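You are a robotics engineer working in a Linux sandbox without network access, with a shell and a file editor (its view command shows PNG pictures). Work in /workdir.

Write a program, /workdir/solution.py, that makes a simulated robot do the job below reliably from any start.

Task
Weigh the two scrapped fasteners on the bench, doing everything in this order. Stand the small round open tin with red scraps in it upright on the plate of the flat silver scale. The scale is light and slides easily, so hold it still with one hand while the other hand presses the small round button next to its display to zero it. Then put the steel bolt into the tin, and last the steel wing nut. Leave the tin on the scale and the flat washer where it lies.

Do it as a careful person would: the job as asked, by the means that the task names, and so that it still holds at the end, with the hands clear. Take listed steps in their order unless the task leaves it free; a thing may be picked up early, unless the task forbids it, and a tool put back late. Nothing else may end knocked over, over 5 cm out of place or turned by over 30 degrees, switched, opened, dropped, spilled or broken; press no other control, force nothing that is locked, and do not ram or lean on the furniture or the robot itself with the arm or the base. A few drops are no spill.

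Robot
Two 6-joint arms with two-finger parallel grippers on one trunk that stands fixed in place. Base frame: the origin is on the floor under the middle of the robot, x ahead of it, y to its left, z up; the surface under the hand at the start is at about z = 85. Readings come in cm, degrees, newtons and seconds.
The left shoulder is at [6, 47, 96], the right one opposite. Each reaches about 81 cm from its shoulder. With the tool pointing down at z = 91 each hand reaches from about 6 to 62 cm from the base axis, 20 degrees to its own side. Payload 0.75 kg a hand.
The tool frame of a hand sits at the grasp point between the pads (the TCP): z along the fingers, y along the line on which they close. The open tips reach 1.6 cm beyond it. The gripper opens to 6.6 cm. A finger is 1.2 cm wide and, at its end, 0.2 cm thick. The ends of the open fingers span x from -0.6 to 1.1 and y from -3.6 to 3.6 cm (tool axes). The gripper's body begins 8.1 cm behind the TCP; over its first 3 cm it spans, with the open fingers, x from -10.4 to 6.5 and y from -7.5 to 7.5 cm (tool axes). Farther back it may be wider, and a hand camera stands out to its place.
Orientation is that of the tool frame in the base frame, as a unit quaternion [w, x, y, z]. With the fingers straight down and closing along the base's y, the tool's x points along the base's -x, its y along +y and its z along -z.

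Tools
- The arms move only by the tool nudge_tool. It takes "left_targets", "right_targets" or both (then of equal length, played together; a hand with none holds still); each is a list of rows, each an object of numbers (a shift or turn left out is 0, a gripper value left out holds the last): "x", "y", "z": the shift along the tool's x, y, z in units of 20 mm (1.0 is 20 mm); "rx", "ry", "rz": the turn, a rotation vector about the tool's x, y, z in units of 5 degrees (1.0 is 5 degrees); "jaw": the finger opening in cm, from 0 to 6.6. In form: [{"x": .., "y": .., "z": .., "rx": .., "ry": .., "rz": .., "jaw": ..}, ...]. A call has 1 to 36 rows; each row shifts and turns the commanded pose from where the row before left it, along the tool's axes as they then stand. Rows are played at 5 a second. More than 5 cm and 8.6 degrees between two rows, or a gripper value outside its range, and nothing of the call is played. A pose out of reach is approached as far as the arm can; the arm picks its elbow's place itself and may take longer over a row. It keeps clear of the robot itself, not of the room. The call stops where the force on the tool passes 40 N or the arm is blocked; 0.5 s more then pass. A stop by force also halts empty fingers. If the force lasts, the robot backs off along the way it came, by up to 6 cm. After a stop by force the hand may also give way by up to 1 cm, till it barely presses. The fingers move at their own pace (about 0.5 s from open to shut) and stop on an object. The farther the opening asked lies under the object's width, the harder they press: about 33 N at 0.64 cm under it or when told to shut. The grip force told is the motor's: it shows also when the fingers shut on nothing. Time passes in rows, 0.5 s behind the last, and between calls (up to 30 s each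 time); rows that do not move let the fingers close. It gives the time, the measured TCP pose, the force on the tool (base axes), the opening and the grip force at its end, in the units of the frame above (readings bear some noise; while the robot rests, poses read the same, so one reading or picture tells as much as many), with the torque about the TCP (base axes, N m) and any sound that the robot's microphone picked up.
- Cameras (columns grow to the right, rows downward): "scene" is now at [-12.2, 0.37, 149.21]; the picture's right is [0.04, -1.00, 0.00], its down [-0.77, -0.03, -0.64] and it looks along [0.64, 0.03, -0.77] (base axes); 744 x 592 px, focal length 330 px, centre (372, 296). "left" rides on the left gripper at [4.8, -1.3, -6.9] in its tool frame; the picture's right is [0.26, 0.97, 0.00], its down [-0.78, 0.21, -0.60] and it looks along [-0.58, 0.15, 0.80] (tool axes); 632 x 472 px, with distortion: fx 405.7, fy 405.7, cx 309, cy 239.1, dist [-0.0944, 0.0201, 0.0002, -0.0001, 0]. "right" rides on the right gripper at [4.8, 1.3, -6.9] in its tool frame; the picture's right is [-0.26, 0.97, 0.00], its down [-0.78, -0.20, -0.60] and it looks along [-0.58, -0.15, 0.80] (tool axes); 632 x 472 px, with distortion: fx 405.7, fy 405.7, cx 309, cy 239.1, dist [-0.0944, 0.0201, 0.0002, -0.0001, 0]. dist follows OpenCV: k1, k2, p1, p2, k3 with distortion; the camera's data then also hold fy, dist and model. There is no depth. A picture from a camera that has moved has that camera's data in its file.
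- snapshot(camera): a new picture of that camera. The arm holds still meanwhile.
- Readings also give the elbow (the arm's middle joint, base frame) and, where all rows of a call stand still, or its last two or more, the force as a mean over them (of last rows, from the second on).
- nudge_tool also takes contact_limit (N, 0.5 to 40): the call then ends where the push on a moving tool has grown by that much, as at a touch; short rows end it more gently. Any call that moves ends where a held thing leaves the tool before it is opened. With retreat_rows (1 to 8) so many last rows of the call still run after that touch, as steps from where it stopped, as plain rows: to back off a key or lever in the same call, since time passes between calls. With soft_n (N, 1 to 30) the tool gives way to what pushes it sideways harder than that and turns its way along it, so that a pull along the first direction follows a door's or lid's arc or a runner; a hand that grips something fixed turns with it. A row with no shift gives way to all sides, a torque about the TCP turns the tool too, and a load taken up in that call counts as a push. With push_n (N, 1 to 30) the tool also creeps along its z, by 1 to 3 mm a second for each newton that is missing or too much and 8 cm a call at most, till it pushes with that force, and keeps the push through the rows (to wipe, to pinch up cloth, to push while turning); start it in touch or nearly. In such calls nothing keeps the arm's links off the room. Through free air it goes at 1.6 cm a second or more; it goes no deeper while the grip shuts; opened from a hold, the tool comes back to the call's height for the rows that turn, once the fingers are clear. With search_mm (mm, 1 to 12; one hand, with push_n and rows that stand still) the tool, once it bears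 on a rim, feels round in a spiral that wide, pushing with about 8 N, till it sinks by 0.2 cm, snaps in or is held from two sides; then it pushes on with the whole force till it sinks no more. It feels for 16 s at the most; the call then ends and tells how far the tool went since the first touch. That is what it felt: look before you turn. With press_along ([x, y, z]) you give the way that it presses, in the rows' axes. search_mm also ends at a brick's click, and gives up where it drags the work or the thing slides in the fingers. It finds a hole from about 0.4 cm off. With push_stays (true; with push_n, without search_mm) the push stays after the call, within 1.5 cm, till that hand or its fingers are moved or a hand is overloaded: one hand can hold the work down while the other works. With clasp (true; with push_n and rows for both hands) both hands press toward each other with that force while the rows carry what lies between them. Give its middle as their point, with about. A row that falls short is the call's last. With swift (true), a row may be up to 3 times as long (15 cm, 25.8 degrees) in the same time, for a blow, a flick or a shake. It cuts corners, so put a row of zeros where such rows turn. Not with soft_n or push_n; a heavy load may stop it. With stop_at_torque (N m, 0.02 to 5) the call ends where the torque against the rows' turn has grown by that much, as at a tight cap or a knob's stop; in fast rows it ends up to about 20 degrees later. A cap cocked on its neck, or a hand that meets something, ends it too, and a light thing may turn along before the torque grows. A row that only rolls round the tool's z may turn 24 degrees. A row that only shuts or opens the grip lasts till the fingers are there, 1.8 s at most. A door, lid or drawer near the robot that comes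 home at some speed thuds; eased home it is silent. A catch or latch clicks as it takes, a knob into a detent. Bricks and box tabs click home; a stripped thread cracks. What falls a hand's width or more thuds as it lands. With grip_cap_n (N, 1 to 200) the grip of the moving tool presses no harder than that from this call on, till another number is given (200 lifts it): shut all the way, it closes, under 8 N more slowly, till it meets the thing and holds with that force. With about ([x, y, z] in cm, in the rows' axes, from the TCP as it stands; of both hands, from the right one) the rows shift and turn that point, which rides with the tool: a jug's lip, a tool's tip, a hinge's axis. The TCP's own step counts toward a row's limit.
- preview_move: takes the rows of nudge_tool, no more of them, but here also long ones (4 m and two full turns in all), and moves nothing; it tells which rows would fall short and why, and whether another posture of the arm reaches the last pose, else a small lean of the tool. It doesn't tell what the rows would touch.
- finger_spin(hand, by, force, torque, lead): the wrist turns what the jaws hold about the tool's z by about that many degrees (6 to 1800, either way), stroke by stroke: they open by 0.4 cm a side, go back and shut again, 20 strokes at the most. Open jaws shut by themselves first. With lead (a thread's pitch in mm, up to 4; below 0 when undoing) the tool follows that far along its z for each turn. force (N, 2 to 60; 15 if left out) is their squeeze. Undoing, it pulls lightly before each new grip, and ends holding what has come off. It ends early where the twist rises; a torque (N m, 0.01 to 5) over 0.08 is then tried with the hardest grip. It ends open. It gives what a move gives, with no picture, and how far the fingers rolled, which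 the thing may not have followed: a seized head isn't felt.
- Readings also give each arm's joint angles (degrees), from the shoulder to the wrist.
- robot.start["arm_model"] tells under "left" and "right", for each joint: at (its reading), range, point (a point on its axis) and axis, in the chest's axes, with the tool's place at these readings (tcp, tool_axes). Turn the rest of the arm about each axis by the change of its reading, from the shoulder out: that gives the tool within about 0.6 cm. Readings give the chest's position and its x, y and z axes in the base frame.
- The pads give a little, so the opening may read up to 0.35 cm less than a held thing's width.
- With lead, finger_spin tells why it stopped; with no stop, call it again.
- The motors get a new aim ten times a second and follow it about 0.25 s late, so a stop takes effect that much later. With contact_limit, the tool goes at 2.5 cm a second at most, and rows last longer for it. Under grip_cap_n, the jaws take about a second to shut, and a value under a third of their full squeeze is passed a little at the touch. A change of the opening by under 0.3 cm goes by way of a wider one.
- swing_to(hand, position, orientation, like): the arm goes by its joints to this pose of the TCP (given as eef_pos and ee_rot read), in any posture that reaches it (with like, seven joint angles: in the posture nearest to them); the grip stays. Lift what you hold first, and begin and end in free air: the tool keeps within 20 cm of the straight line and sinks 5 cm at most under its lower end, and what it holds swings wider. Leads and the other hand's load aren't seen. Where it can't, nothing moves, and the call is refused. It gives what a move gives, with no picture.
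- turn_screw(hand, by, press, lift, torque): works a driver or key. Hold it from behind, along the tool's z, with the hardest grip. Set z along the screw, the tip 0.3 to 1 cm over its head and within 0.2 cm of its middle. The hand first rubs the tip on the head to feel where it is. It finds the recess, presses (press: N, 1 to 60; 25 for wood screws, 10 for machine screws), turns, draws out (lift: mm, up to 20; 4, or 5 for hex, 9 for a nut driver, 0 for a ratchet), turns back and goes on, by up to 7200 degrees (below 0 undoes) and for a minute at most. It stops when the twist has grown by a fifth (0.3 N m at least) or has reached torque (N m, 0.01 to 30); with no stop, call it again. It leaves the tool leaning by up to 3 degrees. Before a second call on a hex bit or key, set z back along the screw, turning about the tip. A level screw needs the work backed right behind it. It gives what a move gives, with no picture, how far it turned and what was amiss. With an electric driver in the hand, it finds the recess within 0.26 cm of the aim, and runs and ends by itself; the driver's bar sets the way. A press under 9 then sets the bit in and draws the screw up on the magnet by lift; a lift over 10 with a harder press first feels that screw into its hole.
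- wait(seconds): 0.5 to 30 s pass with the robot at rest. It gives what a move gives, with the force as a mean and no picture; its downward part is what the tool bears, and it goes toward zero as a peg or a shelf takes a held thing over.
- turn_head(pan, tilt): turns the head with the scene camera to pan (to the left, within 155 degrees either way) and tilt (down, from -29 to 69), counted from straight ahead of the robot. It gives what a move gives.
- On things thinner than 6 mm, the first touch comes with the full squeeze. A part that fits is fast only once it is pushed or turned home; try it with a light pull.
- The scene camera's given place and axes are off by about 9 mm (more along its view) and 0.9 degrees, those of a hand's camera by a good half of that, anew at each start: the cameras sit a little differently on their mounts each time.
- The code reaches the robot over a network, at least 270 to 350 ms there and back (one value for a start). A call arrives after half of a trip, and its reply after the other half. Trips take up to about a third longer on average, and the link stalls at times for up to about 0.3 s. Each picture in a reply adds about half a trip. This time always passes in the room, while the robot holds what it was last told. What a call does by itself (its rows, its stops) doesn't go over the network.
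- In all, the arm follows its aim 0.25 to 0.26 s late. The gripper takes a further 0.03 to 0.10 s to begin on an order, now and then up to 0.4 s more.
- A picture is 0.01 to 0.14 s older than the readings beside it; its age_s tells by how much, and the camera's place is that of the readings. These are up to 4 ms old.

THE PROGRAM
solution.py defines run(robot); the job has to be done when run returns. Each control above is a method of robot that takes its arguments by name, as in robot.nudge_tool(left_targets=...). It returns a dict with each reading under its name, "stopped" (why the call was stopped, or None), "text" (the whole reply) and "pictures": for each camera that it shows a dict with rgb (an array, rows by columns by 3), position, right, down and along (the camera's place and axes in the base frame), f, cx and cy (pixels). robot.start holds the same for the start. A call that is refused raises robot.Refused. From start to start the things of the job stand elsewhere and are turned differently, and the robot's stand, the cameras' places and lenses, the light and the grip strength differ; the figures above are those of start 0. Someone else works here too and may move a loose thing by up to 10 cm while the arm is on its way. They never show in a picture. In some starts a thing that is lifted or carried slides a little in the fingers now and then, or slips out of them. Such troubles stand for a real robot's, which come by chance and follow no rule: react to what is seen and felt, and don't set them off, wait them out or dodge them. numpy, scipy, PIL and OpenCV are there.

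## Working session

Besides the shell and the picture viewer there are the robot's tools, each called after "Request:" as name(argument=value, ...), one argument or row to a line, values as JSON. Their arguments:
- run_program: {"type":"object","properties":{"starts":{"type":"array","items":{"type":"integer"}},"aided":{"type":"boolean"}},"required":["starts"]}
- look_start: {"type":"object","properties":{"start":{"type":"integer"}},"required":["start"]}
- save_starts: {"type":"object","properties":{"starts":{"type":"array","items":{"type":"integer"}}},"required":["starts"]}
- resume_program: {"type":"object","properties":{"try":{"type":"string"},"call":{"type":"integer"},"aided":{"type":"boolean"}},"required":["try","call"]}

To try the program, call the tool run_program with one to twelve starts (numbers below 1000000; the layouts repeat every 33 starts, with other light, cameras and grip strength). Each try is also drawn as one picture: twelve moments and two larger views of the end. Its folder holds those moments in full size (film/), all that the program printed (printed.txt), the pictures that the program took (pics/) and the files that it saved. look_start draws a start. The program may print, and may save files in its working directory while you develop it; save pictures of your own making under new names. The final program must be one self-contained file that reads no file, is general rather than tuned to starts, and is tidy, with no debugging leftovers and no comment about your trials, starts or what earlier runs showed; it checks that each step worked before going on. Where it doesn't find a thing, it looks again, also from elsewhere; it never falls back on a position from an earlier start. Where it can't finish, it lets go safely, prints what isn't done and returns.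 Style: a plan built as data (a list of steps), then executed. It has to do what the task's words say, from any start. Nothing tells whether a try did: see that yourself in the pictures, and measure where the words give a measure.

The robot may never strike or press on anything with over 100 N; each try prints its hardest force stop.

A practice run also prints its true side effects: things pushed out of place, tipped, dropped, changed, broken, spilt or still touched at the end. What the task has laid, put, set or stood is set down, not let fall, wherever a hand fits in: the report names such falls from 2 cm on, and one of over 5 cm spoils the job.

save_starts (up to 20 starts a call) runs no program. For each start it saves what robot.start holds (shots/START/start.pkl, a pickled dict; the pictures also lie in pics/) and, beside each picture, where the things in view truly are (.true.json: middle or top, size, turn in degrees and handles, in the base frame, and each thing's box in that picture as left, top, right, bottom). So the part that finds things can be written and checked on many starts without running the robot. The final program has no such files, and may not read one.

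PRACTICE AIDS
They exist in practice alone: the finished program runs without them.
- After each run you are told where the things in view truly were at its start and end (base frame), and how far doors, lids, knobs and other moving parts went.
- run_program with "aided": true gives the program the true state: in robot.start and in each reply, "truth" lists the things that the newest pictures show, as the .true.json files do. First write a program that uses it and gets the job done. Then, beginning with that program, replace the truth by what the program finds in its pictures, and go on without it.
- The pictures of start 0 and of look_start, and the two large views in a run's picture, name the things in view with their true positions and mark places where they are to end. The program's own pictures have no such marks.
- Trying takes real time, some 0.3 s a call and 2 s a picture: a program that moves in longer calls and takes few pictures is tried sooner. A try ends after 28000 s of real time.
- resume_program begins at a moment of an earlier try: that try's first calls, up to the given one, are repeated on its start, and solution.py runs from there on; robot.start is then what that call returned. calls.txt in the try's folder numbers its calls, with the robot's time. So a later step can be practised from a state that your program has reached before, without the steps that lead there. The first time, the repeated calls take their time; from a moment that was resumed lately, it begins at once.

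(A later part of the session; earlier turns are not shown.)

```bash
cd /workdir && cat src/c_parts.py src/d_arm.py
```

```text
def crossing(view, points, z):
    """Where the sight lines to these points pass a height."""
    return view.eye + (points - view.eye) * (z - view.eye[2]) / (points[..., 2:] - view.eye[2])


def behind_tin(view, tin, points):
    """Whether the tin stands on these points or hides them from the camera."""
    return np.any([np.linalg.norm((crossing(view, points, z) - tin[:3])[..., :2], axis=-1) < TIN_RADIUS + 0.8
                   for z in np.linspace(tin[2] - TIN_HEIGHT, tin[2], 6)], 0)


def patches(mask):
    count, labels = cv2.connectedComponents(mask.astype(np.uint8))
    return (labels == label for label in range(1, count))


def open_bench(view, grid, step, scale, tin):
    """Where on a level grid the bench shows, with the small things on it."""
    light, tint = view.sample("light", grid), view.sample("tint", grid)
    covered = (np.isnan(light) | behind_tin(view, tin, grid) | (scale_gap(scale, crossing(view, grid, BENCH)) < 1.3)
               | (scale_gap(scale, crossing(view, grid, PLATE)) < 0.9))
    if covered.mean() > 0.9:
        return np.zeros_like(covered)
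    tint = masked_blur(tint, ~covered, 0.5 / step)
    bright = ~covered & (light > np.percentile(light[~covered], 85) - 0.5)
    bench = morph(bright & (np.abs(tint - np.percentile(tint[bright], 30)) < 0.016), cv2.MORPH_OPEN, 1.0 / step)
    outline = np.zeros(bench.shape, np.uint8)
    if bench.any():
        cv2.fillConvexPoly(outline, cv2.convexHull(cv2.findNonZero(bench.astype(np.uint8))), 1)
    free = morph(outline, cv2.MORPH_ERODE, 5 + 0.5 / step) & ~covered
    for patch in patches(morph(free & ~bench, cv2.MORPH_OPEN, 0.8 / step)):
        if np.ptp(grid[patch], axis=0).max() > 9:
            free &= ~morph(patch, cv2.MORPH_DILATE, 1.2 / step)
    return free


def open_plate(view, grid, step, scale, tin):
    """Where on a level grid the bare top of the scale shows."""
    local = (crossing(view, grid, PLATE) - scale[:3]) @ turn(scale[3] * UP)
    controls = (local[..., 0] < -6.9) & (local[..., 1] < 3.5) & (local[..., 1] > -7.0)
    return (np.isfinite(view.sample("light", grid)) & (scale_gap(scale, crossing(view, grid, PLATE)) < -0.7)
            & ~controls & ~behind_tin(view, tin, grid))


Blob = namedtuple("Blob", "place length width shade contrast")


def spot_blobs(view, middle, half, surface, scale, tin):
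    """Small things that lie on the bench or the scale, by their sharp contrast to a smooth ground."""
    middle = np.r_[middle[:2], surface + PART_HEIGHT]
    grain = max(0.15, 1.6 * view.pixel_size(middle))
    step = grain / 2.5
    grid = level_grid(middle, half, step)
    free = (open_bench if surface == BENCH else open_plate)(view, grid, step, scale, tin)
    light = view.sample("light", grid)
    ripple = np.where(free, light - masked_blur(light, free, 2.5), 0)
    detail = np.sqrt(blur(ripple ** 2, 1.7))
    blobs = []
    for patch in patches(morph(free & (detail > 0.03), cv2.MORPH_CLOSE, 0.4 / step)):
        contrast = detail[patch].max()
        core = patch & (detail > min(0.35 * contrast, 0.05))
        if contrast > 0.06 and core.sum() * step ** 2 > 0.8:
            points = grid[core][:, :2]
            axes = np.linalg.eigh(np.cov(points.T))[1]
            low, high = np.percentile(points @ axes, [0.5, 99.5], axis=0)
            ground = np.median(light[morph(patch, cv2.MORPH_DILATE, 1.0 / step) & free])
            place = np.r_[axes @ (low + high) / 2, middle[2], bearing(axes[:, 1])]
            blobs.append(Blob(place, *(high - low)[::-1], np.nanmean(light[core]) - ground, contrast))
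    return blobs


Part = namedtuple("Part", "name outline yaws lengths half_size twists")
BOLT = Part("bolt", BOLT_OUTLINE, range(0, 180, 5), (4.8, 7.5), (2.9, 0.8, 1.7), (0,))
WING_NUT = Part("wing nut", NUT_OUTLINE, (0,), (2.0, 4.8), (1.9, 0.6, 1.9), (0, -15, 15, -30, 30))


def find_part(view, part, near, surface, scale, tin, tumbled):
    """A fastener's place in a close view. One that has tumbled may lie in any way, so its size has to do."""
    blobs = [blob for blob in spot_blobs(view, near, (10, 10), surface, scale, tin) if blob.width > 1.1]
    blobs.sort(key=lambda blob: apart(blob.place, near))
    for blob in blobs:
        sighting = find(view, part.outline, blob.place, [part.half_size[0]] * 2, part.yaws)
        if sighting.support > (0.6 if part is BOLT else 0.72) and blob.length > part.lengths[0]:
            return np.r_[sighting.place[:3], (sighting if part is BOLT else blob).place[3]]
    for blob in blobs if tumbled else ():
        washer = blob.length < 3.1 and blob.width > 0.75 * blob.length
        if part.lengths[0] < blob.length < part.lengths[1] and blob.contrast > 0.12 and not washer:
            return blob.place
    return None


def read_display(view, scale):
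    """The dark strokes on the display, straightened, or None if it is out of sight."""
    local = level_grid(DISPLAY, np.subtract(DISPLAY_HALF, 0.2), 0.04)
    light = view.sample("light", on_thing(scale, local))
    if np.isnan(light).any():
        return None
    ink = cv2.morphologyEx(blur(light, 1.0), cv2.MORPH_BLACKHAT, disc(7))
    return ink / ink.max() if ink.max() > 0.08 else None


def shows_zero(ink):
    """Whether the text is as short as one digit and the unit."""
    return np.ptp(np.flatnonzero(ink.max(0) > 0.35)) * 0.04 < 2.9


def likeness(ink, other):
    return cv2.matchTemplate(blur(ink, 1.5), blur(other, 1.5)[4:-4, 4:-4], cv2.TM_CCOEFF_NORMED).max()


# ---------------------------------------------------------------- the hands

class Pose:
    """Where the fingertips are, how the hand is turned, and which way it leans from straight down."""

    def __init__(self, tip, yaw=0.0, lean=(0.0, 0.0)):
        self.tip, self.yaw, self.lean = np.array(tip[:3], float), yaw, np.array(lean[:2], float)
        self.axes = turn([self.lean[1], -self.lean[0], 0]) @ turn(yaw * UP) @ DOWN

    def shifted(self, shift):
        return Pose(self.tip + shift, self.yaw, self.lean)

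    def at_height(self, z):
        return self.shifted((z - self.tip[2]) * UP)

    def drawn_back(self, distance):
        return self.shifted(-distance * self.axes[:, 2])

    def toward(self, goal, share):
        return Pose(*(a + share * (b - a) for a, b in
                      ((self.tip, goal.tip), (self.yaw, goal.yaw), (self.lean, goal.lean))))

    def locate(self, local):
        """Points given in the tool frame, in the base frame."""
        return self.tip + (local - TIP) @ self.axes.T


def finger_edge(side, x_end, outer, back, jaw):
    """Points on one of the four edges of a tapered finger, `back` behind its end."""
    x = 0.705 + 0.205 * back if x_end > 0 else -0.275 - 0.357 * back
    y = jaw / 2 + (0.213 + 0.424 * back if outer else 0.098 * back)
    return np.column_stack([x, side * y, TIP[2] - back])


def finger_shape(side, jaw, length):
    back = np.linspace(0, length, int(length / 0.5) + 1)
    return np.concatenate([finger_edge(side, x_end, outer, back, jaw) for x_end in (-1, 1) for outer in (0, 1)])


def box_points(*spans):
    return np.array(list(itertools.product(*(np.linspace(a, b, int((b - a) / 2.5) + 2) for a, b in spans))))


def carriage_shape(side, jaw):
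    return box_points((-3.4, 2.6), (jaw / 2, jaw / 2 + 3.6), (-8.1, -4.2)) * [1, side, 1]


def hand_shape(jaw):
    """Points all over the fingers, the camera and the front of the gripper's body."""
    return np.concatenate([shape for side in (-1, 1) for shape in
                           (finger_shape(side, jaw, 6.5), carriage_shape(side, jaw))]
                          + [box_points((3.3, 6.5), (-3.0, 3.0), (-8.1, -5.8)),
                             box_points((-10.4, 6.5), (-7.5, 7.5), (-11.1, -8.1))])


def finger_silhouette():
    """Points along the open fingers' outline as the hand camera sees it: (points, tangents, inward)."""
    back, pieces = np.linspace(0.3, 3.0, 14), []
    for side in (-1, 1):
        corners = [finger_edge(side, x_end, 0, np.zeros(1), WIDE_OPEN)[0] for x_end in (-1, 1)]
        for points, inward in ((finger_edge(side, -1, 0, back, WIDE_OPEN), (1, 0, 0)),
                               (finger_edge(side, 1, 1, back, WIDE_OPEN), (-1, 0, 0)),
                               (np.linspace(*corners, 10)[1:-1], (0, 0, -1))):
            pieces.append([points, np.gradient(points, axis=0), np.tile(inward, (len(points), 1))])
    return (np.concatenate(piece) for piece in zip(*pieces))


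def calibrate_mount(views, axes, eye):
    """The hand camera's true pose in the tool frame, from pictures of the wide open fingers."""
    points, tangents, inward = finger_silhouette()
    project = views[0].project
    grey = np.mean([view.grey for view in views], 0)

    def outline(state):
        return project(points, turn(state[3:]) @ axes, eye + state[:3])

    pixels = project(points, axes, eye)
    along = project(points + 0.05 * tangents, axes, eye) - pixels
    normals = along[:, ::-1] * [-1, 1] / np.linalg.norm(along, axis=1, keepdims=True)
    normals *= np.sign(((pixels - project(points + 0.01 * inward, axes, eye)) * normals).sum(1, keepdims=True))

    shifts = np.array(list(itertools.product(*(np.arange(-r, r + 0.01, 0.1) for r in (1.3, 1.1, 1.9)))))
    light = np.log(blur(grey, 1.5) + 15)
    pixels = project(points, axes, (eye + shifts)[:, None])
    rise = read_off(light, pixels + 4 * normals, 0.0) - read_off(light, pixels - 4 * normals, 9.0)
    state = np.r_[shifts[np.clip(rise, -0.5, 1).mean(1).argmax()], 0, 0, 0]
    for reach in (6, 3):
        line = outline(state)[:, None] + np.arange(-reach, reach, 0.25)[:, None] * normals[:, None]
        profile = read_off(blur(grey, 0.8), line, 0.0)
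        rise = profile[:, 4:] - profile[:, :-4]
        edge, seen = line[np.arange(len(line)), rise.argmax(1) + 2], rise.max(1) > 8
        state = least_squares(lambda s: np.r_[((outline(s) - edge) * normals).sum(1) * seen, s[:3] / 0.6, s[3:] / 0.3],
                              state, loss="soft_l1").x
    support = np.mean(seen & (np.abs(((outline(state) - edge) * normals).sum(1)) < 1.5))
    return turn(state[3:]) @ axes, eye + state[:3], support


class Arm:
    """One arm. All its poses are true ones: the readings, corrected by its estimated joint offsets."""

    def __init__(self, robot, readings, side):
        self.robot, self.readings, self.side = robot, readings, side
        self.shoulder = np.add(readings["arm_model"][side]["point"][1], readings["chest position"])
        axes, tcp = self.read_tool()
        first = View(readings["pictures"][side])
        self.mount = self.told_mount = (axes.T @ first.axes, (first.eye - tcp) @ axes)
        self.finger_views = [first]
        self.calibrated = False
        self.offsets, self.spread = np.zeros(9), np.diag([2.0] * 6 + [0.3] * 3) ** 2
        self.scene_offset = np.zeros(4)
        self.picked_at = None

    def read(self, name):
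        return self.readings[f"{self.side}_{name}"]

    def read_tool(self):
        return Rotation.from_quat(np.roll(self.read("ee_rot"), -1)).as_matrix(), np.array(self.read("eef_pos"), float)

    def error_model(self, axes, tcp):
        """How the tool's place and turn follow from six joint offsets and a shift of the whole arm."""
        wrist = tcp - WRIST * axes[:, 2]
        span = min(np.linalg.norm(wrist - self.shoulder), UPPER_ARM + FOREARM - 0.01)
        outward = (wrist - self.shoulder) / np.linalg.norm(wrist - self.shoulder)
        hinge = heading(bearing(outward) + 90)
        along = (span ** 2 + UPPER_ARM ** 2 - FOREARM ** 2) / (2 * span)
        elbow = self.shoulder + along * outward + np.sqrt(UPPER_ARM ** 2 - along ** 2) * np.cross(outward, hinge)
        joints = np.array([UP, hinge, hinge, wrist - elbow, np.cross(wrist - elbow, axes[:, 2]), axes[:, 2]])
        joints /= np.linalg.norm(joints, axis=1, keepdims=True)
        levers = tcp - np.array([self.shoulder, self.shoulder, elbow, wrist, wrist, wrist])
        return np.block([[np.radians(np.cross(joints, levers)).T, np.eye(3)], [joints.T, np.zeros((3, 3))]])

    def corrected(self, axes, tcp):
        error = self.error_model(axes, tcp) @ self.offsets
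        return turn(error[3:]) @ axes, tcp + error[:3]

    def pose(self):
        axes, tcp = self.corrected(*self.read_tool())
        lean = heading(bearing(axes[:, 2])) * np.degrees(np.arccos(np.clip(-axes[2, 2], -1, 1)))
        upright = turn([-lean[1], lean[0], 0]) @ axes
        return self.posed(tcp + axes @ TIP, bearing(-upright[:, 0]), lean)

    def azimuth(self, point):
        return bearing(point[:3] - self.shoulder)

    def posed(self, tip, yaw, lean):
        """A pose whose yaw is counted the way the wrist has to roll to it."""
        return Pose(tip, self.azimuth(tip) + wrap(yaw - self.azimuth(tip)), lean)

    def overreach(self, pose):
        """By how much a pose lies beyond the arm's level reach."""
        wrist = pose.locate(-WRIST * UP)
        return apart(wrist, self.shoulder) - np.sqrt(MAX_SPAN ** 2 - (wrist[2] - self.shoulder[2]) ** 2)

    def reaches(self, pose, spare=0.0):
        return (self.overreach(pose) <= -spare and apart(pose.tip, self.shoulder) > MIN_REACH
                and abs(pose.yaw - self.azimuth(pose.tip)) < MAX_ROLL)

    def within_reach(self, pose):
        return pose.shifted(-max(self.overreach(pose), 0) * heading(self.azimuth(pose.locate(-WRIST * UP))))

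    # Moving

    def command(self, rows, **options):
        self.readings.pop("heard", None)
        self.readings.update(self.robot.nudge_tool(**{f"{self.side}_targets": rows}, **options))
        if self.readings["stopped"] and "contact_limit" not in options:
            raise StepFailed(f"the {self.side} arm was stopped: {self.readings['stopped']}")

    def glide(self, goal, pace, **options):
        """One call's stretch of the straight way to a pose; True if it was the last one."""
        start = self.pose()
        angle = abs(goal.yaw - start.yaw) + np.linalg.norm(goal.lean - start.lean)
        count = int(max(np.linalg.norm(goal.tip - start.tip) / pace, angle / (2.4 * pace))) + 1
        path = [start] + [self.within_reach(start.toward(goal, (k + 1) / count)) for k in range(min(count, 14))]
        rows = []
        for a, b in zip(path, path[1:]):
            shift, twist = (b.locate(np.zeros(3)) - a.locate(np.zeros(3))) @ a.axes, rotation_vector(a.axes.T @ b.axes)
            rows.append(dict(zip(("x", "y", "z", "rx", "ry", "rz"), np.r_[shift / 2, twist / 5].tolist())))
        self.command(rows, **options)
        return count <= 14

    def move(self, goal, tolerance=0.8, pace=3.0, **options):
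        """Go to a pose and make up for what friction holds the soft joints back.

        A hand on its way down is never raised again, so that the friction keeps its direction.
        """
        goal = self.within_reach(goal)
        sinking, corrections = goal.tip[2] < self.pose().tip[2] + 0.3, 0
        for _ in range(12):
            now = self.pose()
            aim = goal.at_height(now.tip[2]) if sinking and 0 < goal.tip[2] - now.tip[2] < 0.8 else goal
            turned = np.linalg.norm(rotation_vector(now.axes.T @ aim.axes))
            if apart(aim.tip, now.tip) < tolerance and abs(aim.tip - now.tip)[2] < max(tolerance, 0.3) and turned < 3:
                return
            if corrections == 4:
                break
            corrections += self.glide(aim, pace, **options)
        if np.linalg.norm(goal.tip - self.pose().tip) > tolerance + 0.8:
            raise StepFailed(f"the {self.side} hand didn't get where it was sent")

    def travel(self, goal, height, tolerance=0.8, pace=3.0):
        """Go to a pose by a way that is no lower than `height`."""
        now = self.pose()
        if now.tip[2] < height - 0.8:
            self.move(now.at_height(height), pace=pace)
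        if goal.tip[2] < height:
            self.move(goal.at_height(height), 2.0, pace)
        self.move(goal, tolerance, pace)

    def lower(self, goal):
        """Ease down to a pose. Returns how far short of it a touch has stopped the hand."""
        for _ in range(4):
            before = self.pose().tip[2]
            self.glide(goal, 1.2, contact_limit=8)
            now = self.pose().tip[2]
            if now < goal.tip[2] + 0.3 or (self.readings["stopped"] and before - now < 0.25):
                break
        return now - goal.tip[2]

    def touch_down(self, height, force, **options):
        """Creep down to a surface that the fingertips should meet at `height`; returns by how much they missed it."""
        downward = (self.read_tool()[0].T @ -UP).tolist()
        for count in range(10):
            before = self.pose().tip[2]
            self.command([{}] * 6, push_n=force, press_along=downward, **options)
            now = self.pose().tip[2]
            if (count and before - now < 0.08) or now < height - 2.0 or self.readings.get("heard") == "click":
                break
        return now - height

    def set_jaw(self, opening):
        self.command([{"jaw": opening}])

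    def holds(self):
        return self.picked_at is not None and self.read("finger_gap") > 0.08

    # Looking

    def viewpoint(self, target, distance, yaw=None):
        """The most upright pose, high above everything, that shows a point just off the fingertips."""
        yaw = self.azimuth(target) if yaw is None else yaw
        sight = np.array([-0.41, -0.07 * np.sign(self.told_mount[1][1]), 0.91])
        for lean in range(0, 45, 5):
            pose = self.posed(target[:3], yaw, lean * heading(self.azimuth(target)))
            pose = pose.shifted(target[:3] - pose.locate(self.mount[1] + distance * sight))
            ray = pose.axes @ sight
            pose = pose.shifted(ray * max(SAFE_HEIGHT - pose.tip[2], 0) / min(ray[2], -0.3))
            if self.overreach(pose) < 0:
                break
        return pose

    def look(self):
        view = View(self.robot.snapshot(camera=self.side)["pictures"][self.side])
        axes = view.axes @ self.told_mount[0].T
        view.tool = (axes, view.eye - axes @ self.told_mount[1])
        jaw = self.read("finger_gap")
        if not self.calibrated and jaw > WIDE_OPEN - 0.1:
            self.finger_views.append(view)
            *self.mount, support = calibrate_mount(self.finger_views, *self.told_mount)
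            self.calibrated = support > 0.7
        for side in (-1, 1):
            for shape in (finger_shape(side, jaw, 6.5), carriage_shape(side, jaw)):
                view.hide(view.project(shape, *self.mount), 5)
        return self.place_camera(view)

    def place_camera(self, view):
        axes, tcp = self.corrected(*view.tool)
        view.axes, view.eye = axes @ self.mount[0], tcp + axes @ self.mount[1]
        return view

    def learn(self, view, sighting, height):
        """Refine the joint offsets by a sighting of something level at a known height (a Kalman step).

        Returns the thing's place as it follows from the new offsets.
        """
        model = self.error_model(*view.tool)
        lever = sighting.place[:3] - view.tool[1]
        observed = np.vstack([model[2] + np.radians(np.cross(model[3:].T, lever))[:, 2], model[3:5]])
        noise = sighting.spread[np.ix_((2, 4, 5), (2, 4, 5))] + np.diag([0.1, 0.25, 0.25]) ** 2
        self.spread += np.diag([0.1] * 6 + [0.05] * 3) ** 2
        gain = self.spread @ observed.T @ np.linalg.inv(observed @ self.spread @ observed.T + noise)
        self.offsets += gain @ np.r_[height - sighting.place[2], -sighting.tilt]
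        self.spread -= gain @ observed @ self.spread
        middle, direction = np.array([sighting.place[:3] - view.eye, heading(sighting.place[3])]) @ view.axes
        self.place_camera(view)
        return np.r_[(view.eye + view.axes @ middle)[:2], height, bearing(view.axes @ direction)]
```

```bash
cd /workdir && cat src/e_plan.py; cat build.sh dev/tail_log.py dev/an.py
```

```text
# ---------------------------------------------------------------- choosing how to grip

Way = namedtuple("Way", "cost above at")
NO_WAY = Way(np.inf, None, None)


def clearance(points, scale, tin, into_tin=False):
    """The least distance of these points from the scale and from the tin, or from its wall when reaching in."""
    radius = np.linalg.norm((points - tin[:3])[:, :2], axis=1)
    aside = TIN_RADIUS - 0.15 - 0.06 * (tin[2] - points[:, 2]) - radius if into_tin else radius - TIN_RADIUS
    from_scale = np.inf if scale is None else np.maximum(scale_gap(scale, points), points[:, 2] - PLATE).min()
    return min(np.maximum(aside, points[:, 2] - tin[2]).min(), from_scale)


def resting(pose, jaw, height):
    """The pose lowered or raised until the lowest part of the fingertips is at this height."""
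    tips = pose.locate(np.concatenate([finger_shape(side, jaw, 0) for side in (-1, 1)]))
    return pose.shifted((height - tips[:, 2].min()) * UP)


def plan_part_grip(arm, part, place, scale, tin):
    """The most upright way to close the fingers across a fastener."""
    on_bench = place[2] < PLATE
    leans = [(0, 0)] + list(itertools.product(range(4, 41, 4), range(0, 360, 20)))
    options = []
    for flip, twist, (lean, toward) in itertools.product((0, 180), part.twists, leans):
        yaw, toward = place[3] + flip + twist, arm.azimuth(place) + toward
        slant = lean * abs(np.sin(np.radians(toward - yaw)))
        roll = abs(wrap(yaw - arm.azimuth(place)))
        options.append((0.5 * lean + slant + 0.3 * abs(twist) + 0.01 * roll, yaw, lean, toward))
    shape = hand_shape(PART_JAW)
    for cost, yaw, lean, toward in sorted(options):
        at = arm.posed(place[:3] - 0.3 * UP, yaw, lean * heading(toward))
        at = resting(at.drawn_back(-0.4), PART_JAW, place[2] - PART_HEIGHT)
        above = at.drawn_back(5.0)
        if (arm.reaches(at, 0.7) and arm.reaches(above) and all(
                clearance(pose.locate(shape), scale if on_bench else None, tin) > (1.2 if on_bench else 0.4)
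                for pose in (at, above))):
            return Way(cost, above, at)
    return NO_WAY


def held_shape(part, lean):
    """The corners of a fastener, in the frame of a tool that has gripped it with this forward lean."""
    length, width, height = part.half_size
    return TIP + box_points((-length, length), (-width, width), (-height, 0.0)) * [1, 0.5, 1] @ turn([0, -lean, 0])


def plan_insertion(arm, load, tin):
    """The way to bring a held fastener deepest into the tin without touching its wall."""
    shape = np.concatenate([finger_shape(side, RELEASE_JAW, 8) for side in (-1, 1)]
                           + [hand_shape(RELEASE_JAW)[-150:], load])
    outward = heading(arm.azimuth(tin))
    best = NO_WAY
    for lean, roll, offset in itertools.product(range(0, 40, 3), range(-120, 121, 30), (0.0, -0.4, 0.4, 0.8, 1.2)):
        effort = 0.1 * lean + 0.003 * abs(roll) + 0.3 * abs(offset)
        rim = arm.posed(tin[:3] + offset * outward, arm.azimuth(tin) + roll, lean * outward)
        hanging = tin[2] - rim.locate(load)[:, 2].min()
        for depth in np.arange(DEEPEST - 0.5 * hanging, 1.9, -0.25):
            cost = effort + 8 * (DEEPEST - depth)
            at = rim.shifted(-depth * UP)
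            if cost >= best.cost or not arm.reaches(at, 0.2):
                break
            for slant in (0.0, 0.5, 1.0):
                above = at.drawn_back(slant * (depth + hanging)).at_height(tin[2] + hanging + 2.0)
                if cost < best.cost and arm.reaches(above) and all(
                        clearance(at.toward(above, share).locate(shape), None, tin, True) > 0.45
                        for share in (0, 0.25, 0.5, 0.75)):
                    best = Way(cost, above, at)
    return best


def wall_pinch(arm, tin, yaw, side, lean):
    """The pose that pinches the tin's wall, the tin to one side, the hand leaning along the wall."""
    along, inward = heading(yaw), side * heading(yaw + 90)
    depth = PINCH_DEPTH * np.cos(np.radians(lean))
    ahead = 0.5 * depth * np.tan(np.radians(lean))
    return arm.posed(tin[:3] - (TIN_RADIUS - 0.15) * inward + ahead * along - depth * UP, yaw,
                     lean * along + TIN_TAPER * inward)


def plan_tin_carry(arm, tin, goal):
    """The most upright pinch that reaches the tin and its goal: (cost, pinch at the tin, pinch at the goal)."""
    for lean in range(0, 36, 3):
        plans = []
        for side in (-1, 1):
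            ends = []
            for place in (tin, goal):
                azimuth, options = arm.azimuth(place), []
                for yaw in azimuth + np.arange(-130, 131, 10):
                    pose = wall_pinch(arm, place, yaw, side, lean)
                    if arm.reaches(pose.at_height(max(tin[2], goal[2]) + 1.0), 0.3):
                        far_side = -side * heading(yaw + 90)[0]
                        options.append((abs(yaw - azimuth) / 90 + 2 * far_side, (yaw, side, lean)))
                ends.append(min(options, default=(np.inf, None)))
            plans.append((ends[0][0] + ends[1][0], ends[0][1], ends[1][1]))
        awkwardness, start, end = min(plans, key=lambda plan: plan[0])
        if np.isfinite(awkwardness):
            return lean, start, end
    return np.inf, None, None


def plan_fingertip(arm, scale, spot, tin):
    """The way to set the shut fingertips on a spot of the scale, leaning away from the other hand."""
    point = on_thing(scale, spot)
    across, outward = heading(scale[3] - 90 * np.sign(spot[1])), heading(arm.azimuth(point))
    for lean in range(0, 45, 3):
        at = arm.posed(point, scale[3], lean * outward + max(20 - lean * outward @ across, 0) * across)
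        tips = at.locate(np.concatenate([finger_shape(side, 0, 0) for side in (-1, 1)]))
        at = at.shifted(point - tips[tips[:, 2] < tips[:, 2].min() + 0.15].mean(0))
        above = at.drawn_back(1.5).at_height(at.tip[2] + 4.5)
        if arm.reaches(at.shifted(1.5 * UP), 0.5) and clearance(at.locate(hand_shape(0)), None, tin) > 0.5:
            return Way(lean, above, at)
    raise StepFailed(f"the {arm.side} hand can't reach the scale")


#!/bin/bash
cd /workdir; cat src/[a-f]_*.py > solution.py; [ "$1" = dev ] && cat dev/tail_log.py >> solution.py; python -c "import solution"


# ---- development only: log every call
import pickle as _pickle
np.set_printoptions(precision=2, suppress=True, linewidth=200)
class _Proxy:
    def __init__(s, robot):
        s._r = robot; s.start = robot.start; s.Refused = robot.Refused; s.log = [("start", {}, dict(robot.start))]; s.tag = ""; s.truth = {}
        s._note(robot.start)
    def _note(s, rep):
        for t in rep.get("truth") or []: s.truth[t["name"]] = t
    def __getattr__(s, name):
        f = getattr(s._r, name)
        def call(**kw):
            rep = f(**kw); s._note(rep)
            import traceback
            tag = s.tag or ">".join(fr.name for fr in traceback.extract_stack()[:-1] if "solution" in fr.filename and fr.name not in ("run", "_inner_run", "<module>", "command", "glide"))
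            s.log.append((name + " " + tag, kw, dict(rep)))
            return rep
        return call
_inner_run = run
def run(robot):
    p = _Proxy(robot)
    try:
        _inner_run(p)
    finally:
        _pickle.dump(p.log, open("log.pkl", "wb"))
import sys,pickle,numpy as np
from scipy.spatial.transform import Rotation as Rot
np.set_printoptions(precision=1,suppress=True,linewidth=200)
run=sys.argv[1];lo=int(sys.argv[2]) if len(sys.argv)>2 else 0;hi=int(sys.argv[3]) if len(sys.argv)>3 else 9999
L=pickle.load(open(f'/workdir/runs/{run}/log.pkl','rb'))
for k,(tag,kw,r) in enumerate(L):
    if not lo<=k<=hi:continue
    tag=tag.replace('nudge_tool ','').replace('>travel>move','>tr');tag='>'.join(tag.split('>')[-3:])
    h='left' if 'left_targets' in kw else 'right' if 'right_targets' in kw else None
    if h:
        R=Rot.from_quat(np.roll(r[h+'_ee_rot'],-1)).as_matrix();tip=r[h+'_eef_pos']+R@[.2,0,1.6]
        print(k,tag[-34:],h[0],len(kw[h+'_targets']),tip,'F',np.round(r[h+'_contact_force']).astype(int),'g%.2f'%r[h+'_finger_gap'],(r['stopped'] or '')[:60],r.get('heard') or '',*[x[:30] for x in r if 'reach' in x])
    else:
        print(k,tag[-34:],kw.get('camera',''),*['%s%s%s'%(t['name'][:5],t['centre'],' t%s'%t['tilt'] if t.get('tilt') else '') for t in r.get('truth') or [] if t['name'] in('scrap tin','bolt','wing nut','check scale')] if kw.get('camera') else '')
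```

```bash
cd /workdir && cat src/f_job.py
```

```text
# ---------------------------------------------------------------- the job

class Job:
    """The robot at the bench. `scale` and `tin` are where the scene camera saw them last."""

    def __init__(self, robot):
        self.robot, self.readings = robot, dict(robot.start)
        self.left, self.right = self.arms = [Arm(robot, self.readings, side) for side in ("left", "right")]
        self.head = self.scene = self.scale = self.tin = self.display = None
        self.last_seen = {}

    def other(self, arm):
        return self.right if arm is self.left else self.left

    def park(self, arm):
        """Move an empty hand aside, wide open, where it hides nothing."""
        aside = Pose(arm.shoulder + (19.0, 3.0 * np.sign(arm.shoulder[1]), 12.0))
        arm.travel(aside, SAFE_HEIGHT, 3.0)
        if arm.read("finger_gap") < WIDE_OPEN - 0.1:
            arm.set_jaw(WIDE_OPEN)

    # Finding things

    def scene_view(self, head):
        if head != self.head:
            self.robot.turn_head(pan=head[0], tilt=head[1])
            self.head = head
        return View(self.robot.snapshot(camera="scene")["pictures"]["scene"])

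    def survey(self, heads=HEAD_POSES):
        """Find the scale and the tin with the scene camera."""
        for arm in self.arms:
            self.park(arm)
        for head in heads:
            view = self.scene_view(head)
            scale = find(view, SCALE_OUTLINE, (*BENCH_MIDDLE, PLATE), BENCH_HALF, range(-90, 91, 6))
            rim = search(view, TIN_OUTLINE, (*BENCH_MIDDLE, PLATE + TIN_HEIGHT), BENCH_HALF, (0,))
            if scale_gap(scale.place, rim) > -2:
                rim[:3] = crossing(view, rim[:3], BENCH + TIN_HEIGHT)
            tin = fit(view, TIN_OUTLINE, rim)
            if scale.support > 0.45 and tin.support > 0.45:
                self.scene, self.scale, self.tin = view, scale.place, tin.place
                return
        raise StepFailed("the scale or the upright tin can't be seen")

    def tin_on_pan(self):
        local = (self.tin[:3] - on_thing(self.scale, PAN)) @ turn(self.scale[3] * UP)
        return np.abs(local[:2]).max() < 3.0

    def sight_scale(self, arm):
        """Look at the whole scale with a hand camera, which also calibrates that arm. Returns view and place."""
        expected = self.scale + arm.scene_offset
        for distance, twist in ((26, 0), (29, 25), (24, -25)):
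            arm.travel(arm.viewpoint(on_thing(expected, (-6.5, 0, 0)), distance, expected[3] + twist), SAFE_HEIGHT, 2.0)
            view = arm.look()
            sighting = find(view, SCALE_OUTLINE, expected, (13, 13), expected[3] + np.arange(-21, 22, 3),
                            height_doubt=2.0, tilt_doubt=5.0)
            if arm.calibrated and sighting.support > 0.55:
                place = arm.learn(view, sighting, PLATE)
                if apart(place, self.scale) > 5.5:
                    raise StepFailed("the scale has been moved")
                arm.scene_offset = (place - self.scale) * (1, 1, 0, 1)
                return view, place
        raise StepFailed(f"the {arm.side} camera doesn't find the scale")

    def ready(self, arm):
        if not arm.scene_offset.any():
            self.sight_scale(arm)

    def sight_tin(self, arm, expected, half):
        sighting = find(arm.look(), TIN_OUTLINE, expected, (half, half), height_doubt=0.3, tilt_doubt=0.4)
        if sighting.support < 0.55:
            raise StepFailed("the tin isn't where it was seen")
        return sighting.place

    def spots_to_look_at(self, part, surface):
        """Where a fastener may lie: what the scene camera suggests, then all over the surface."""
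        for head in HEAD_POSES if surface == BENCH else HEAD_POSES[:1]:
            if head != self.head:
                self.survey([head])
            blobs = spot_blobs(self.scene, BENCH_MIDDLE, BENCH_HALF, surface, self.scale, self.tin)
            blobs = [blob for blob in blobs if blob.width > 1.5 and blob.length < 9]
            blobs.sort(key=lambda blob: -blob.length if part is BOLT else blob.shade)
            yield from (blob.place for blob in blobs[:4])
        if surface == BENCH:
            spots = level_grid((42, 0, BENCH + PART_HEIGHT), (14, 45), 14).reshape(-1, 3)
            spots = [spot for spot in spots if scale_gap(self.scale, spot) > -4]
        else:
            spots = on_thing(self.scale, [(x, y, PART_HEIGHT) for x in (-6, 6) for y in (-6, 6)])
        last = self.last_seen.get(part.name, self.scale)
        yield from (np.r_[spot, 0] for spot in sorted(spots, key=lambda spot: apart(spot, last)))

    def sight_part(self, arm, part, near):
        surface = BENCH if near[2] < PLATE else PLATE
        return find_part(arm.look(), part, near, surface, self.scale + arm.scene_offset, self.tin + arm.scene_offset,
                         part.name in self.last_seen)

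    def free_spot(self):
        """A clear spot on the bench that both hands reach, for passing a thing from one to the other."""
        step = 0.25
        grid = level_grid((*BENCH_MIDDLE, BENCH), BENCH_HALF, step)
        free = open_bench(self.scene, grid, step, self.scale, self.tin)
        for blob in spot_blobs(self.scene, BENCH_MIDDLE, BENCH_HALF, BENCH, self.scale, self.tin):
            free &= np.linalg.norm((grid - blob.place[:3])[..., :2], axis=-1) > 3.0
        room = cv2.distanceTransform(np.pad(free, 1).astype(np.uint8), cv2.DIST_L2, 3)[1:-1, 1:-1] * step
        stretch = np.max([np.linalg.norm((grid - arm.shoulder)[..., :2], axis=-1) for arm in self.arms], 0)
        return np.r_[grid.reshape(-1, 3)[(stretch + 5 * np.maximum(6.5 - room, 0)).argmin()], 0]

    # Handling things

    def grip(self, arm, name):
        arm.set_jaw(0.0)
        arm.picked_at = arm.pose()
        self.check_grip(arm, name)

    def check_grip(self, arm, name):
        if not arm.holds():
            raise StepFailed(f"the {name} isn't in the {arm.side} hand")

    def let_go(self, arm, opening):
        arm.set_jaw(opening)
        arm.picked_at = None

    def set_down(self, arm, pose, name):
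        """From above a pose, lower what the hand holds until it rests there, and let go."""
        arm.move(pose.at_height(pose.tip[2] + 1.2), 0.4, 1.2)
        self.check_grip(arm, name)
        if abs(arm.touch_down(pose.tip[2], 3.0)) > 1.9:
            raise StepFailed(f"the {name} found no rest where it was to be set down")
        self.let_go(arm, PINCH_JAW)

    def recover(self):
        """Put back whatever is held and take both hands out of the way."""
        for arm in self.arms:
            try:
                if arm.holds():
                    arm.travel(arm.picked_at.at_height(arm.picked_at.tip[2] + 4.0), arm.pose().tip[2], pace=2.0)
                    arm.move(arm.picked_at.at_height(arm.picked_at.tip[2] + 1.5), 0.4, 1.2)
                    arm.touch_down(arm.picked_at.tip[2], 3.0)
                    self.let_go(arm, PINCH_JAW)
                arm.picked_at = None
                self.park(arm)
            except (StepFailed, self.robot.Refused) as trouble:
                print(f"While backing off: {trouble}")

    # The tin

    def stand_tin(self):
        for _ in range(3):
            self.survey()
            if self.tin_on_pan():
                return
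            self.carry_tin(*self.plan_tin_move())
        raise StepFailed("the tin doesn't stand on the plate")

    def plan_tin_move(self):
        """The arm that moves the tin next, and where to: the plate or, if that is too far, a spot on the way."""
        pan = on_thing(self.scale, PAN)
        pull = -sum(max(apart(pan, arm.shoulder) - 58, 0) * heading(arm.azimuth(pan)) for arm in self.arms)
        goal = np.r_[pan + pull * 1.8 / max(np.linalg.norm(pull), 1.8) + TIN_HEIGHT * UP, 0]
        arm = min(self.arms, key=lambda arm: apart(self.tin, arm.shoulder))
        self.ready(arm)
        leans = [plan_tin_carry(each, self.tin + each.scene_offset, goal + each.scene_offset)[0]
                 for each in (arm, self.other(arm))]
        if leans[1] + 10 < leans[0]:
            self.park(arm)
            return self.other(arm), goal
        return arm, goal if leans[0] <= MAX_TIN_LEAN else self.free_spot() + (0, 0, TIN_HEIGHT, 0)

    def carry_tin(self, arm, goal):
        self.ready(arm)
        tin, goal = self.tin + arm.scene_offset, goal + arm.scene_offset
        arm.travel(arm.viewpoint(tin, 21), SAFE_HEIGHT, 2.0)
        tin = self.sight_tin(arm, tin, 12)
        arm.set_jaw(PINCH_JAW)
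        _, start, end = plan_tin_carry(arm, tin, goal)
        if start is None:
            raise StepFailed("the tin or its goal is out of reach")
        arm.travel(wall_pinch(arm, tin, *start).at_height(tin[2] + 3.0), SAFE_HEIGHT)
        seen = self.sight_tin(arm, tin, 4)
        if apart(seen, tin) > 2:
            raise StepFailed("the tin has been moved")
        pinch = wall_pinch(arm, seen, *start)
        arm.move(pinch.at_height(seen[2] + 1.2), 0.3)
        if arm.lower(pinch) > 0.9:
            raise StepFailed("the fingers didn't get astride the tin's wall")
        self.grip(arm, "tin")

        landing = wall_pinch(arm, goal, *end).shifted((arm.pose().tip[2] - pinch.tip[2]) * UP)
        height = landing.tip[2] - goal[2] + PLATE + TIN_HEIGHT + 2.2
        arm.move(arm.pose().at_height(height), 0.4, 1.2)
        self.check_grip(arm, "tin")
        corner = arm.pose().toward(landing.at_height(height), 0.6)
        corner.tip[0] = min(corner.tip[0], pinch.tip[0])
        arm.move(corner, 1.0, 2.0)
        arm.move(landing.at_height(height), 0.5, 2.0)
        now = fit(self.scene_view(self.head), SCALE_OUTLINE, self.scale)
        if now.support < 0.25 or apart(now.place, self.scale) > 0.8:
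            raise StepFailed("the scale has been moved")
        self.set_down(arm, landing, "tin")

    # The scale

    def touch_scale(self, arm, scale, spot, force, **options):
        """Set a hand's shut fingertips on a spot of the scale."""
        tin = self.tin + arm.scene_offset
        arm.set_jaw(0.0)
        arm.travel(plan_fingertip(arm, scale, spot, tin).above, SAFE_HEIGHT)
        sighting = find(arm.look(), SCALE_OUTLINE, scale, (2.5, 2.5), scale[3] + np.arange(-6, 7, 3), height_doubt=0.3)
        if sighting.support < 0.5:
            raise StepFailed("the scale isn't where it was seen")
        at = plan_fingertip(arm, sighting.place, spot, tin).at
        arm.move(at.shifted(1.2 * UP), 0.2, 1.5)
        if abs(arm.touch_down(at.tip[2], force, **options)) > 1.2:
            raise StepFailed(f"the {arm.side} hand didn't meet the scale")
        return sighting.place

    def zero_scale(self):
        self.stand_tin()
        presser, holder = self.right, self.left
        _, scale = self.sight_scale(presser)
        self.park(presser)
        self.touch_scale(holder, self.sight_scale(holder)[1], HOLD_SPOT, 6.0, push_stays=True)
        scale = self.touch_scale(presser, scale, BUTTON, 4.0)
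        clicked = self.readings.get("heard") == "click"
        presser.move(presser.pose().at_height(PLATE + 5.0))
        self.robot.wait(seconds=2.0)
        self.park(presser)
        self.park(holder)
        self.display = self.look_at_display(presser)
        if not shows_zero(self.display):
            raise StepFailed("the display doesn't show zero" + ("" if clicked else ", and the button didn't click"))

    def look_at_display(self, arm):
        for _ in range(2):
            ink = read_display(*self.sight_scale(arm))
            if ink is not None:
                return ink
        raise StepFailed("the display can't be read")

    def weight_added(self, arm):
        ink = self.look_at_display(arm)
        return ink if likeness(ink, self.display) < 0.8 else None

    # The fasteners

    def put_in_tin(self, part):
        for _ in range(2):
            self.stand_tin()
            ink = self.weight_added(self.right) if part.name in self.last_seen else None
            found = self.find_fastener(part, BENCH if ink is None else PLATE)
            if found is None and ink is None:
                raise StepFailed(f"the {part.name} can't be found")
            if found is not None:
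                arm, place, relay = found
                load = self.pick_up(arm, part, place)
                if relay:
                    self.pass_on(arm, part)
                    continue
                self.insert(arm, part, load)
                ink = self.weight_added(arm)
                if ink is None:
                    raise StepFailed(f"the display shows no weight of the {part.name}")
            self.display = ink
            return
        raise StepFailed(f"the {part.name} is still on the bench")

    def choose_arm(self, part, place):
        """The arm that picks a fastener up, and whether it had better pass it on to the other arm."""
        grips, insertions = {}, {}
        for arm in self.arms:
            scale, tin = self.scale + arm.scene_offset, self.tin + arm.scene_offset
            grips[arm] = plan_part_grip(arm, part, place + arm.scene_offset, scale, tin).cost
            insertions[arm] = plan_insertion(arm, held_shape(part, 0), tin).cost
        options = [(grips[arm] + (RELAY_COST + insertions[self.other(arm)] if relay else insertions[arm]), arm, relay)
                   for arm in self.arms for relay in (False, True)]
        cost, arm, relay = min(options, key=lambda option: option[0])
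        return (arm if np.isfinite(cost) else None), relay

    def find_fastener(self, part, surface):
        for spot in self.spots_to_look_at(part, surface):
            arm, relay = self.choose_arm(part, spot)
            if arm is None:
                continue
            self.park(self.other(arm))
            near = spot + arm.scene_offset
            arm.travel(arm.viewpoint(near, 21), SAFE_HEIGHT, 2.0)
            place = self.sight_part(arm, part, near)
            if place is not None:
                return arm, place, relay
        return None

    def pick_up(self, arm, part, place):
        """Returns the held fastener's shape in the tool frame."""
        scale, tin = self.scale + arm.scene_offset, self.tin + arm.scene_offset
        arm.set_jaw(PART_JAW)
        for _ in range(3):
            way = plan_part_grip(arm, part, place, scale, tin)
            if way is NO_WAY:
                raise StepFailed(f"the {part.name} lies out of the {arm.side} hand's reach")
            arm.travel(way.above, SAFE_HEIGHT, 0.6)
            before, place = place, self.sight_part(arm, part, place)
            if place is None:
                raise StepFailed(f"the {part.name} isn't where it was seen")
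            twist = wrap(place[3] - before[3], 180)
            if apart(place, before) < 1.5 and abs(twist) < 20:
                break
        at = Pose(way.at.tip + place[:3] - before[:3], way.at.yaw + twist, way.at.lean)
        arm.move(at.shifted(1.0 * UP), 0.2, 1.5)
        self.last_seen[part.name] = place
        if abs(arm.touch_down(at.tip[2], 3.0)) > 1.5:
            raise StepFailed(f"the fingers didn't get down beside the {part.name}")
        self.grip(arm, part.name)
        arm.move(arm.pose().drawn_back(3.0), pace=1.5)
        self.check_grip(arm, part.name)
        return held_shape(part, at.lean @ heading(at.yaw)[:2])

    def pass_on(self, arm, part):
        spot = self.free_spot() + arm.scene_offset
        grip = arm.picked_at
        twist = wrap(arm.azimuth(spot) - arm.azimuth(grip.tip))
        landing = Pose((*spot[:2], grip.tip[2] if grip.tip[2] < PLATE else grip.tip[2] - PLATE + BENCH),
                       grip.yaw + twist, turn(twist * UP)[:2, :2] @ grip.lean)
        arm.travel(landing.shifted(3.0 * UP), self.carry_height(arm, landing), pace=2.0)
        self.set_down(arm, landing, part.name)
        self.last_seen[part.name] = spot

    def carry_height(self, arm, goal):
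        """Low over the bench, so that nothing can fall far, unless the scale is in the way."""
        way = np.linspace(arm.pose().tip, goal.tip, 20)
        low = scale_gap(self.scale + arm.scene_offset, way).min() > 7
        return BENCH + 4.0 if low else SAFE_HEIGHT

    def insert(self, arm, part, load):
        tin = self.tin + arm.scene_offset
        way = plan_insertion(arm, load, tin)
        if way is NO_WAY:
            raise StepFailed(f"the {arm.side} hand can't reach into the tin")
        arm.travel(way.above, way.above.tip[2] + 0.8, 0.6, 2.0)
        seen = self.sight_tin(arm, tin, 4)
        way = plan_insertion(arm, load, seen)
        if way is NO_WAY:
            raise StepFailed(f"the {arm.side} hand can't reach into the tin")
        arm.move(way.above, 0.2, 1.5)
        short = arm.lower(way.at)
        self.check_grip(arm, part.name)
        if short > 2.0:
            arm.move(way.above)
            raise StepFailed(f"the {part.name} met something on its way into the tin")
        self.let_go(arm, min(arm.read("finger_gap") + 0.8, RELEASE_JAW + 0.3))
        arm.move(way.above, pace=1.5)
        arm.set_jaw(WIDE_OPEN)

    def clear_hands(self):
        self.survey()
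        if not self.tin_on_pan():
            raise StepFailed("the tin no longer stands on the plate")


Step = namedtuple("Step", "goal action arguments")
PLAN = [
    Step("stand the tin on the scale", Job.stand_tin, ()),
    Step("hold the scale and zero it", Job.zero_scale, ()),
    Step("put the bolt into the tin", Job.put_in_tin, (BOLT,)),
    Step("put the wing nut into the tin", Job.put_in_tin, (WING_NUT,)),
    Step("leave the tin on the scale with the hands clear", Job.clear_hands, ()),
]


def run(robot):
    job = Job(robot)
    for index, step in enumerate(PLAN):
        for _ in range(ATTEMPTS):
            try:
                step.action(job, *step.arguments)
                print(f"Done: {step.goal}")
                break
            except (StepFailed, robot.Refused) as trouble:
                print(f"Trying to {step.goal}: {trouble}")
                job.recover()
        else:
            print("Not done: " + "; ".join(step.goal for step in PLAN[index:]))
            return
```

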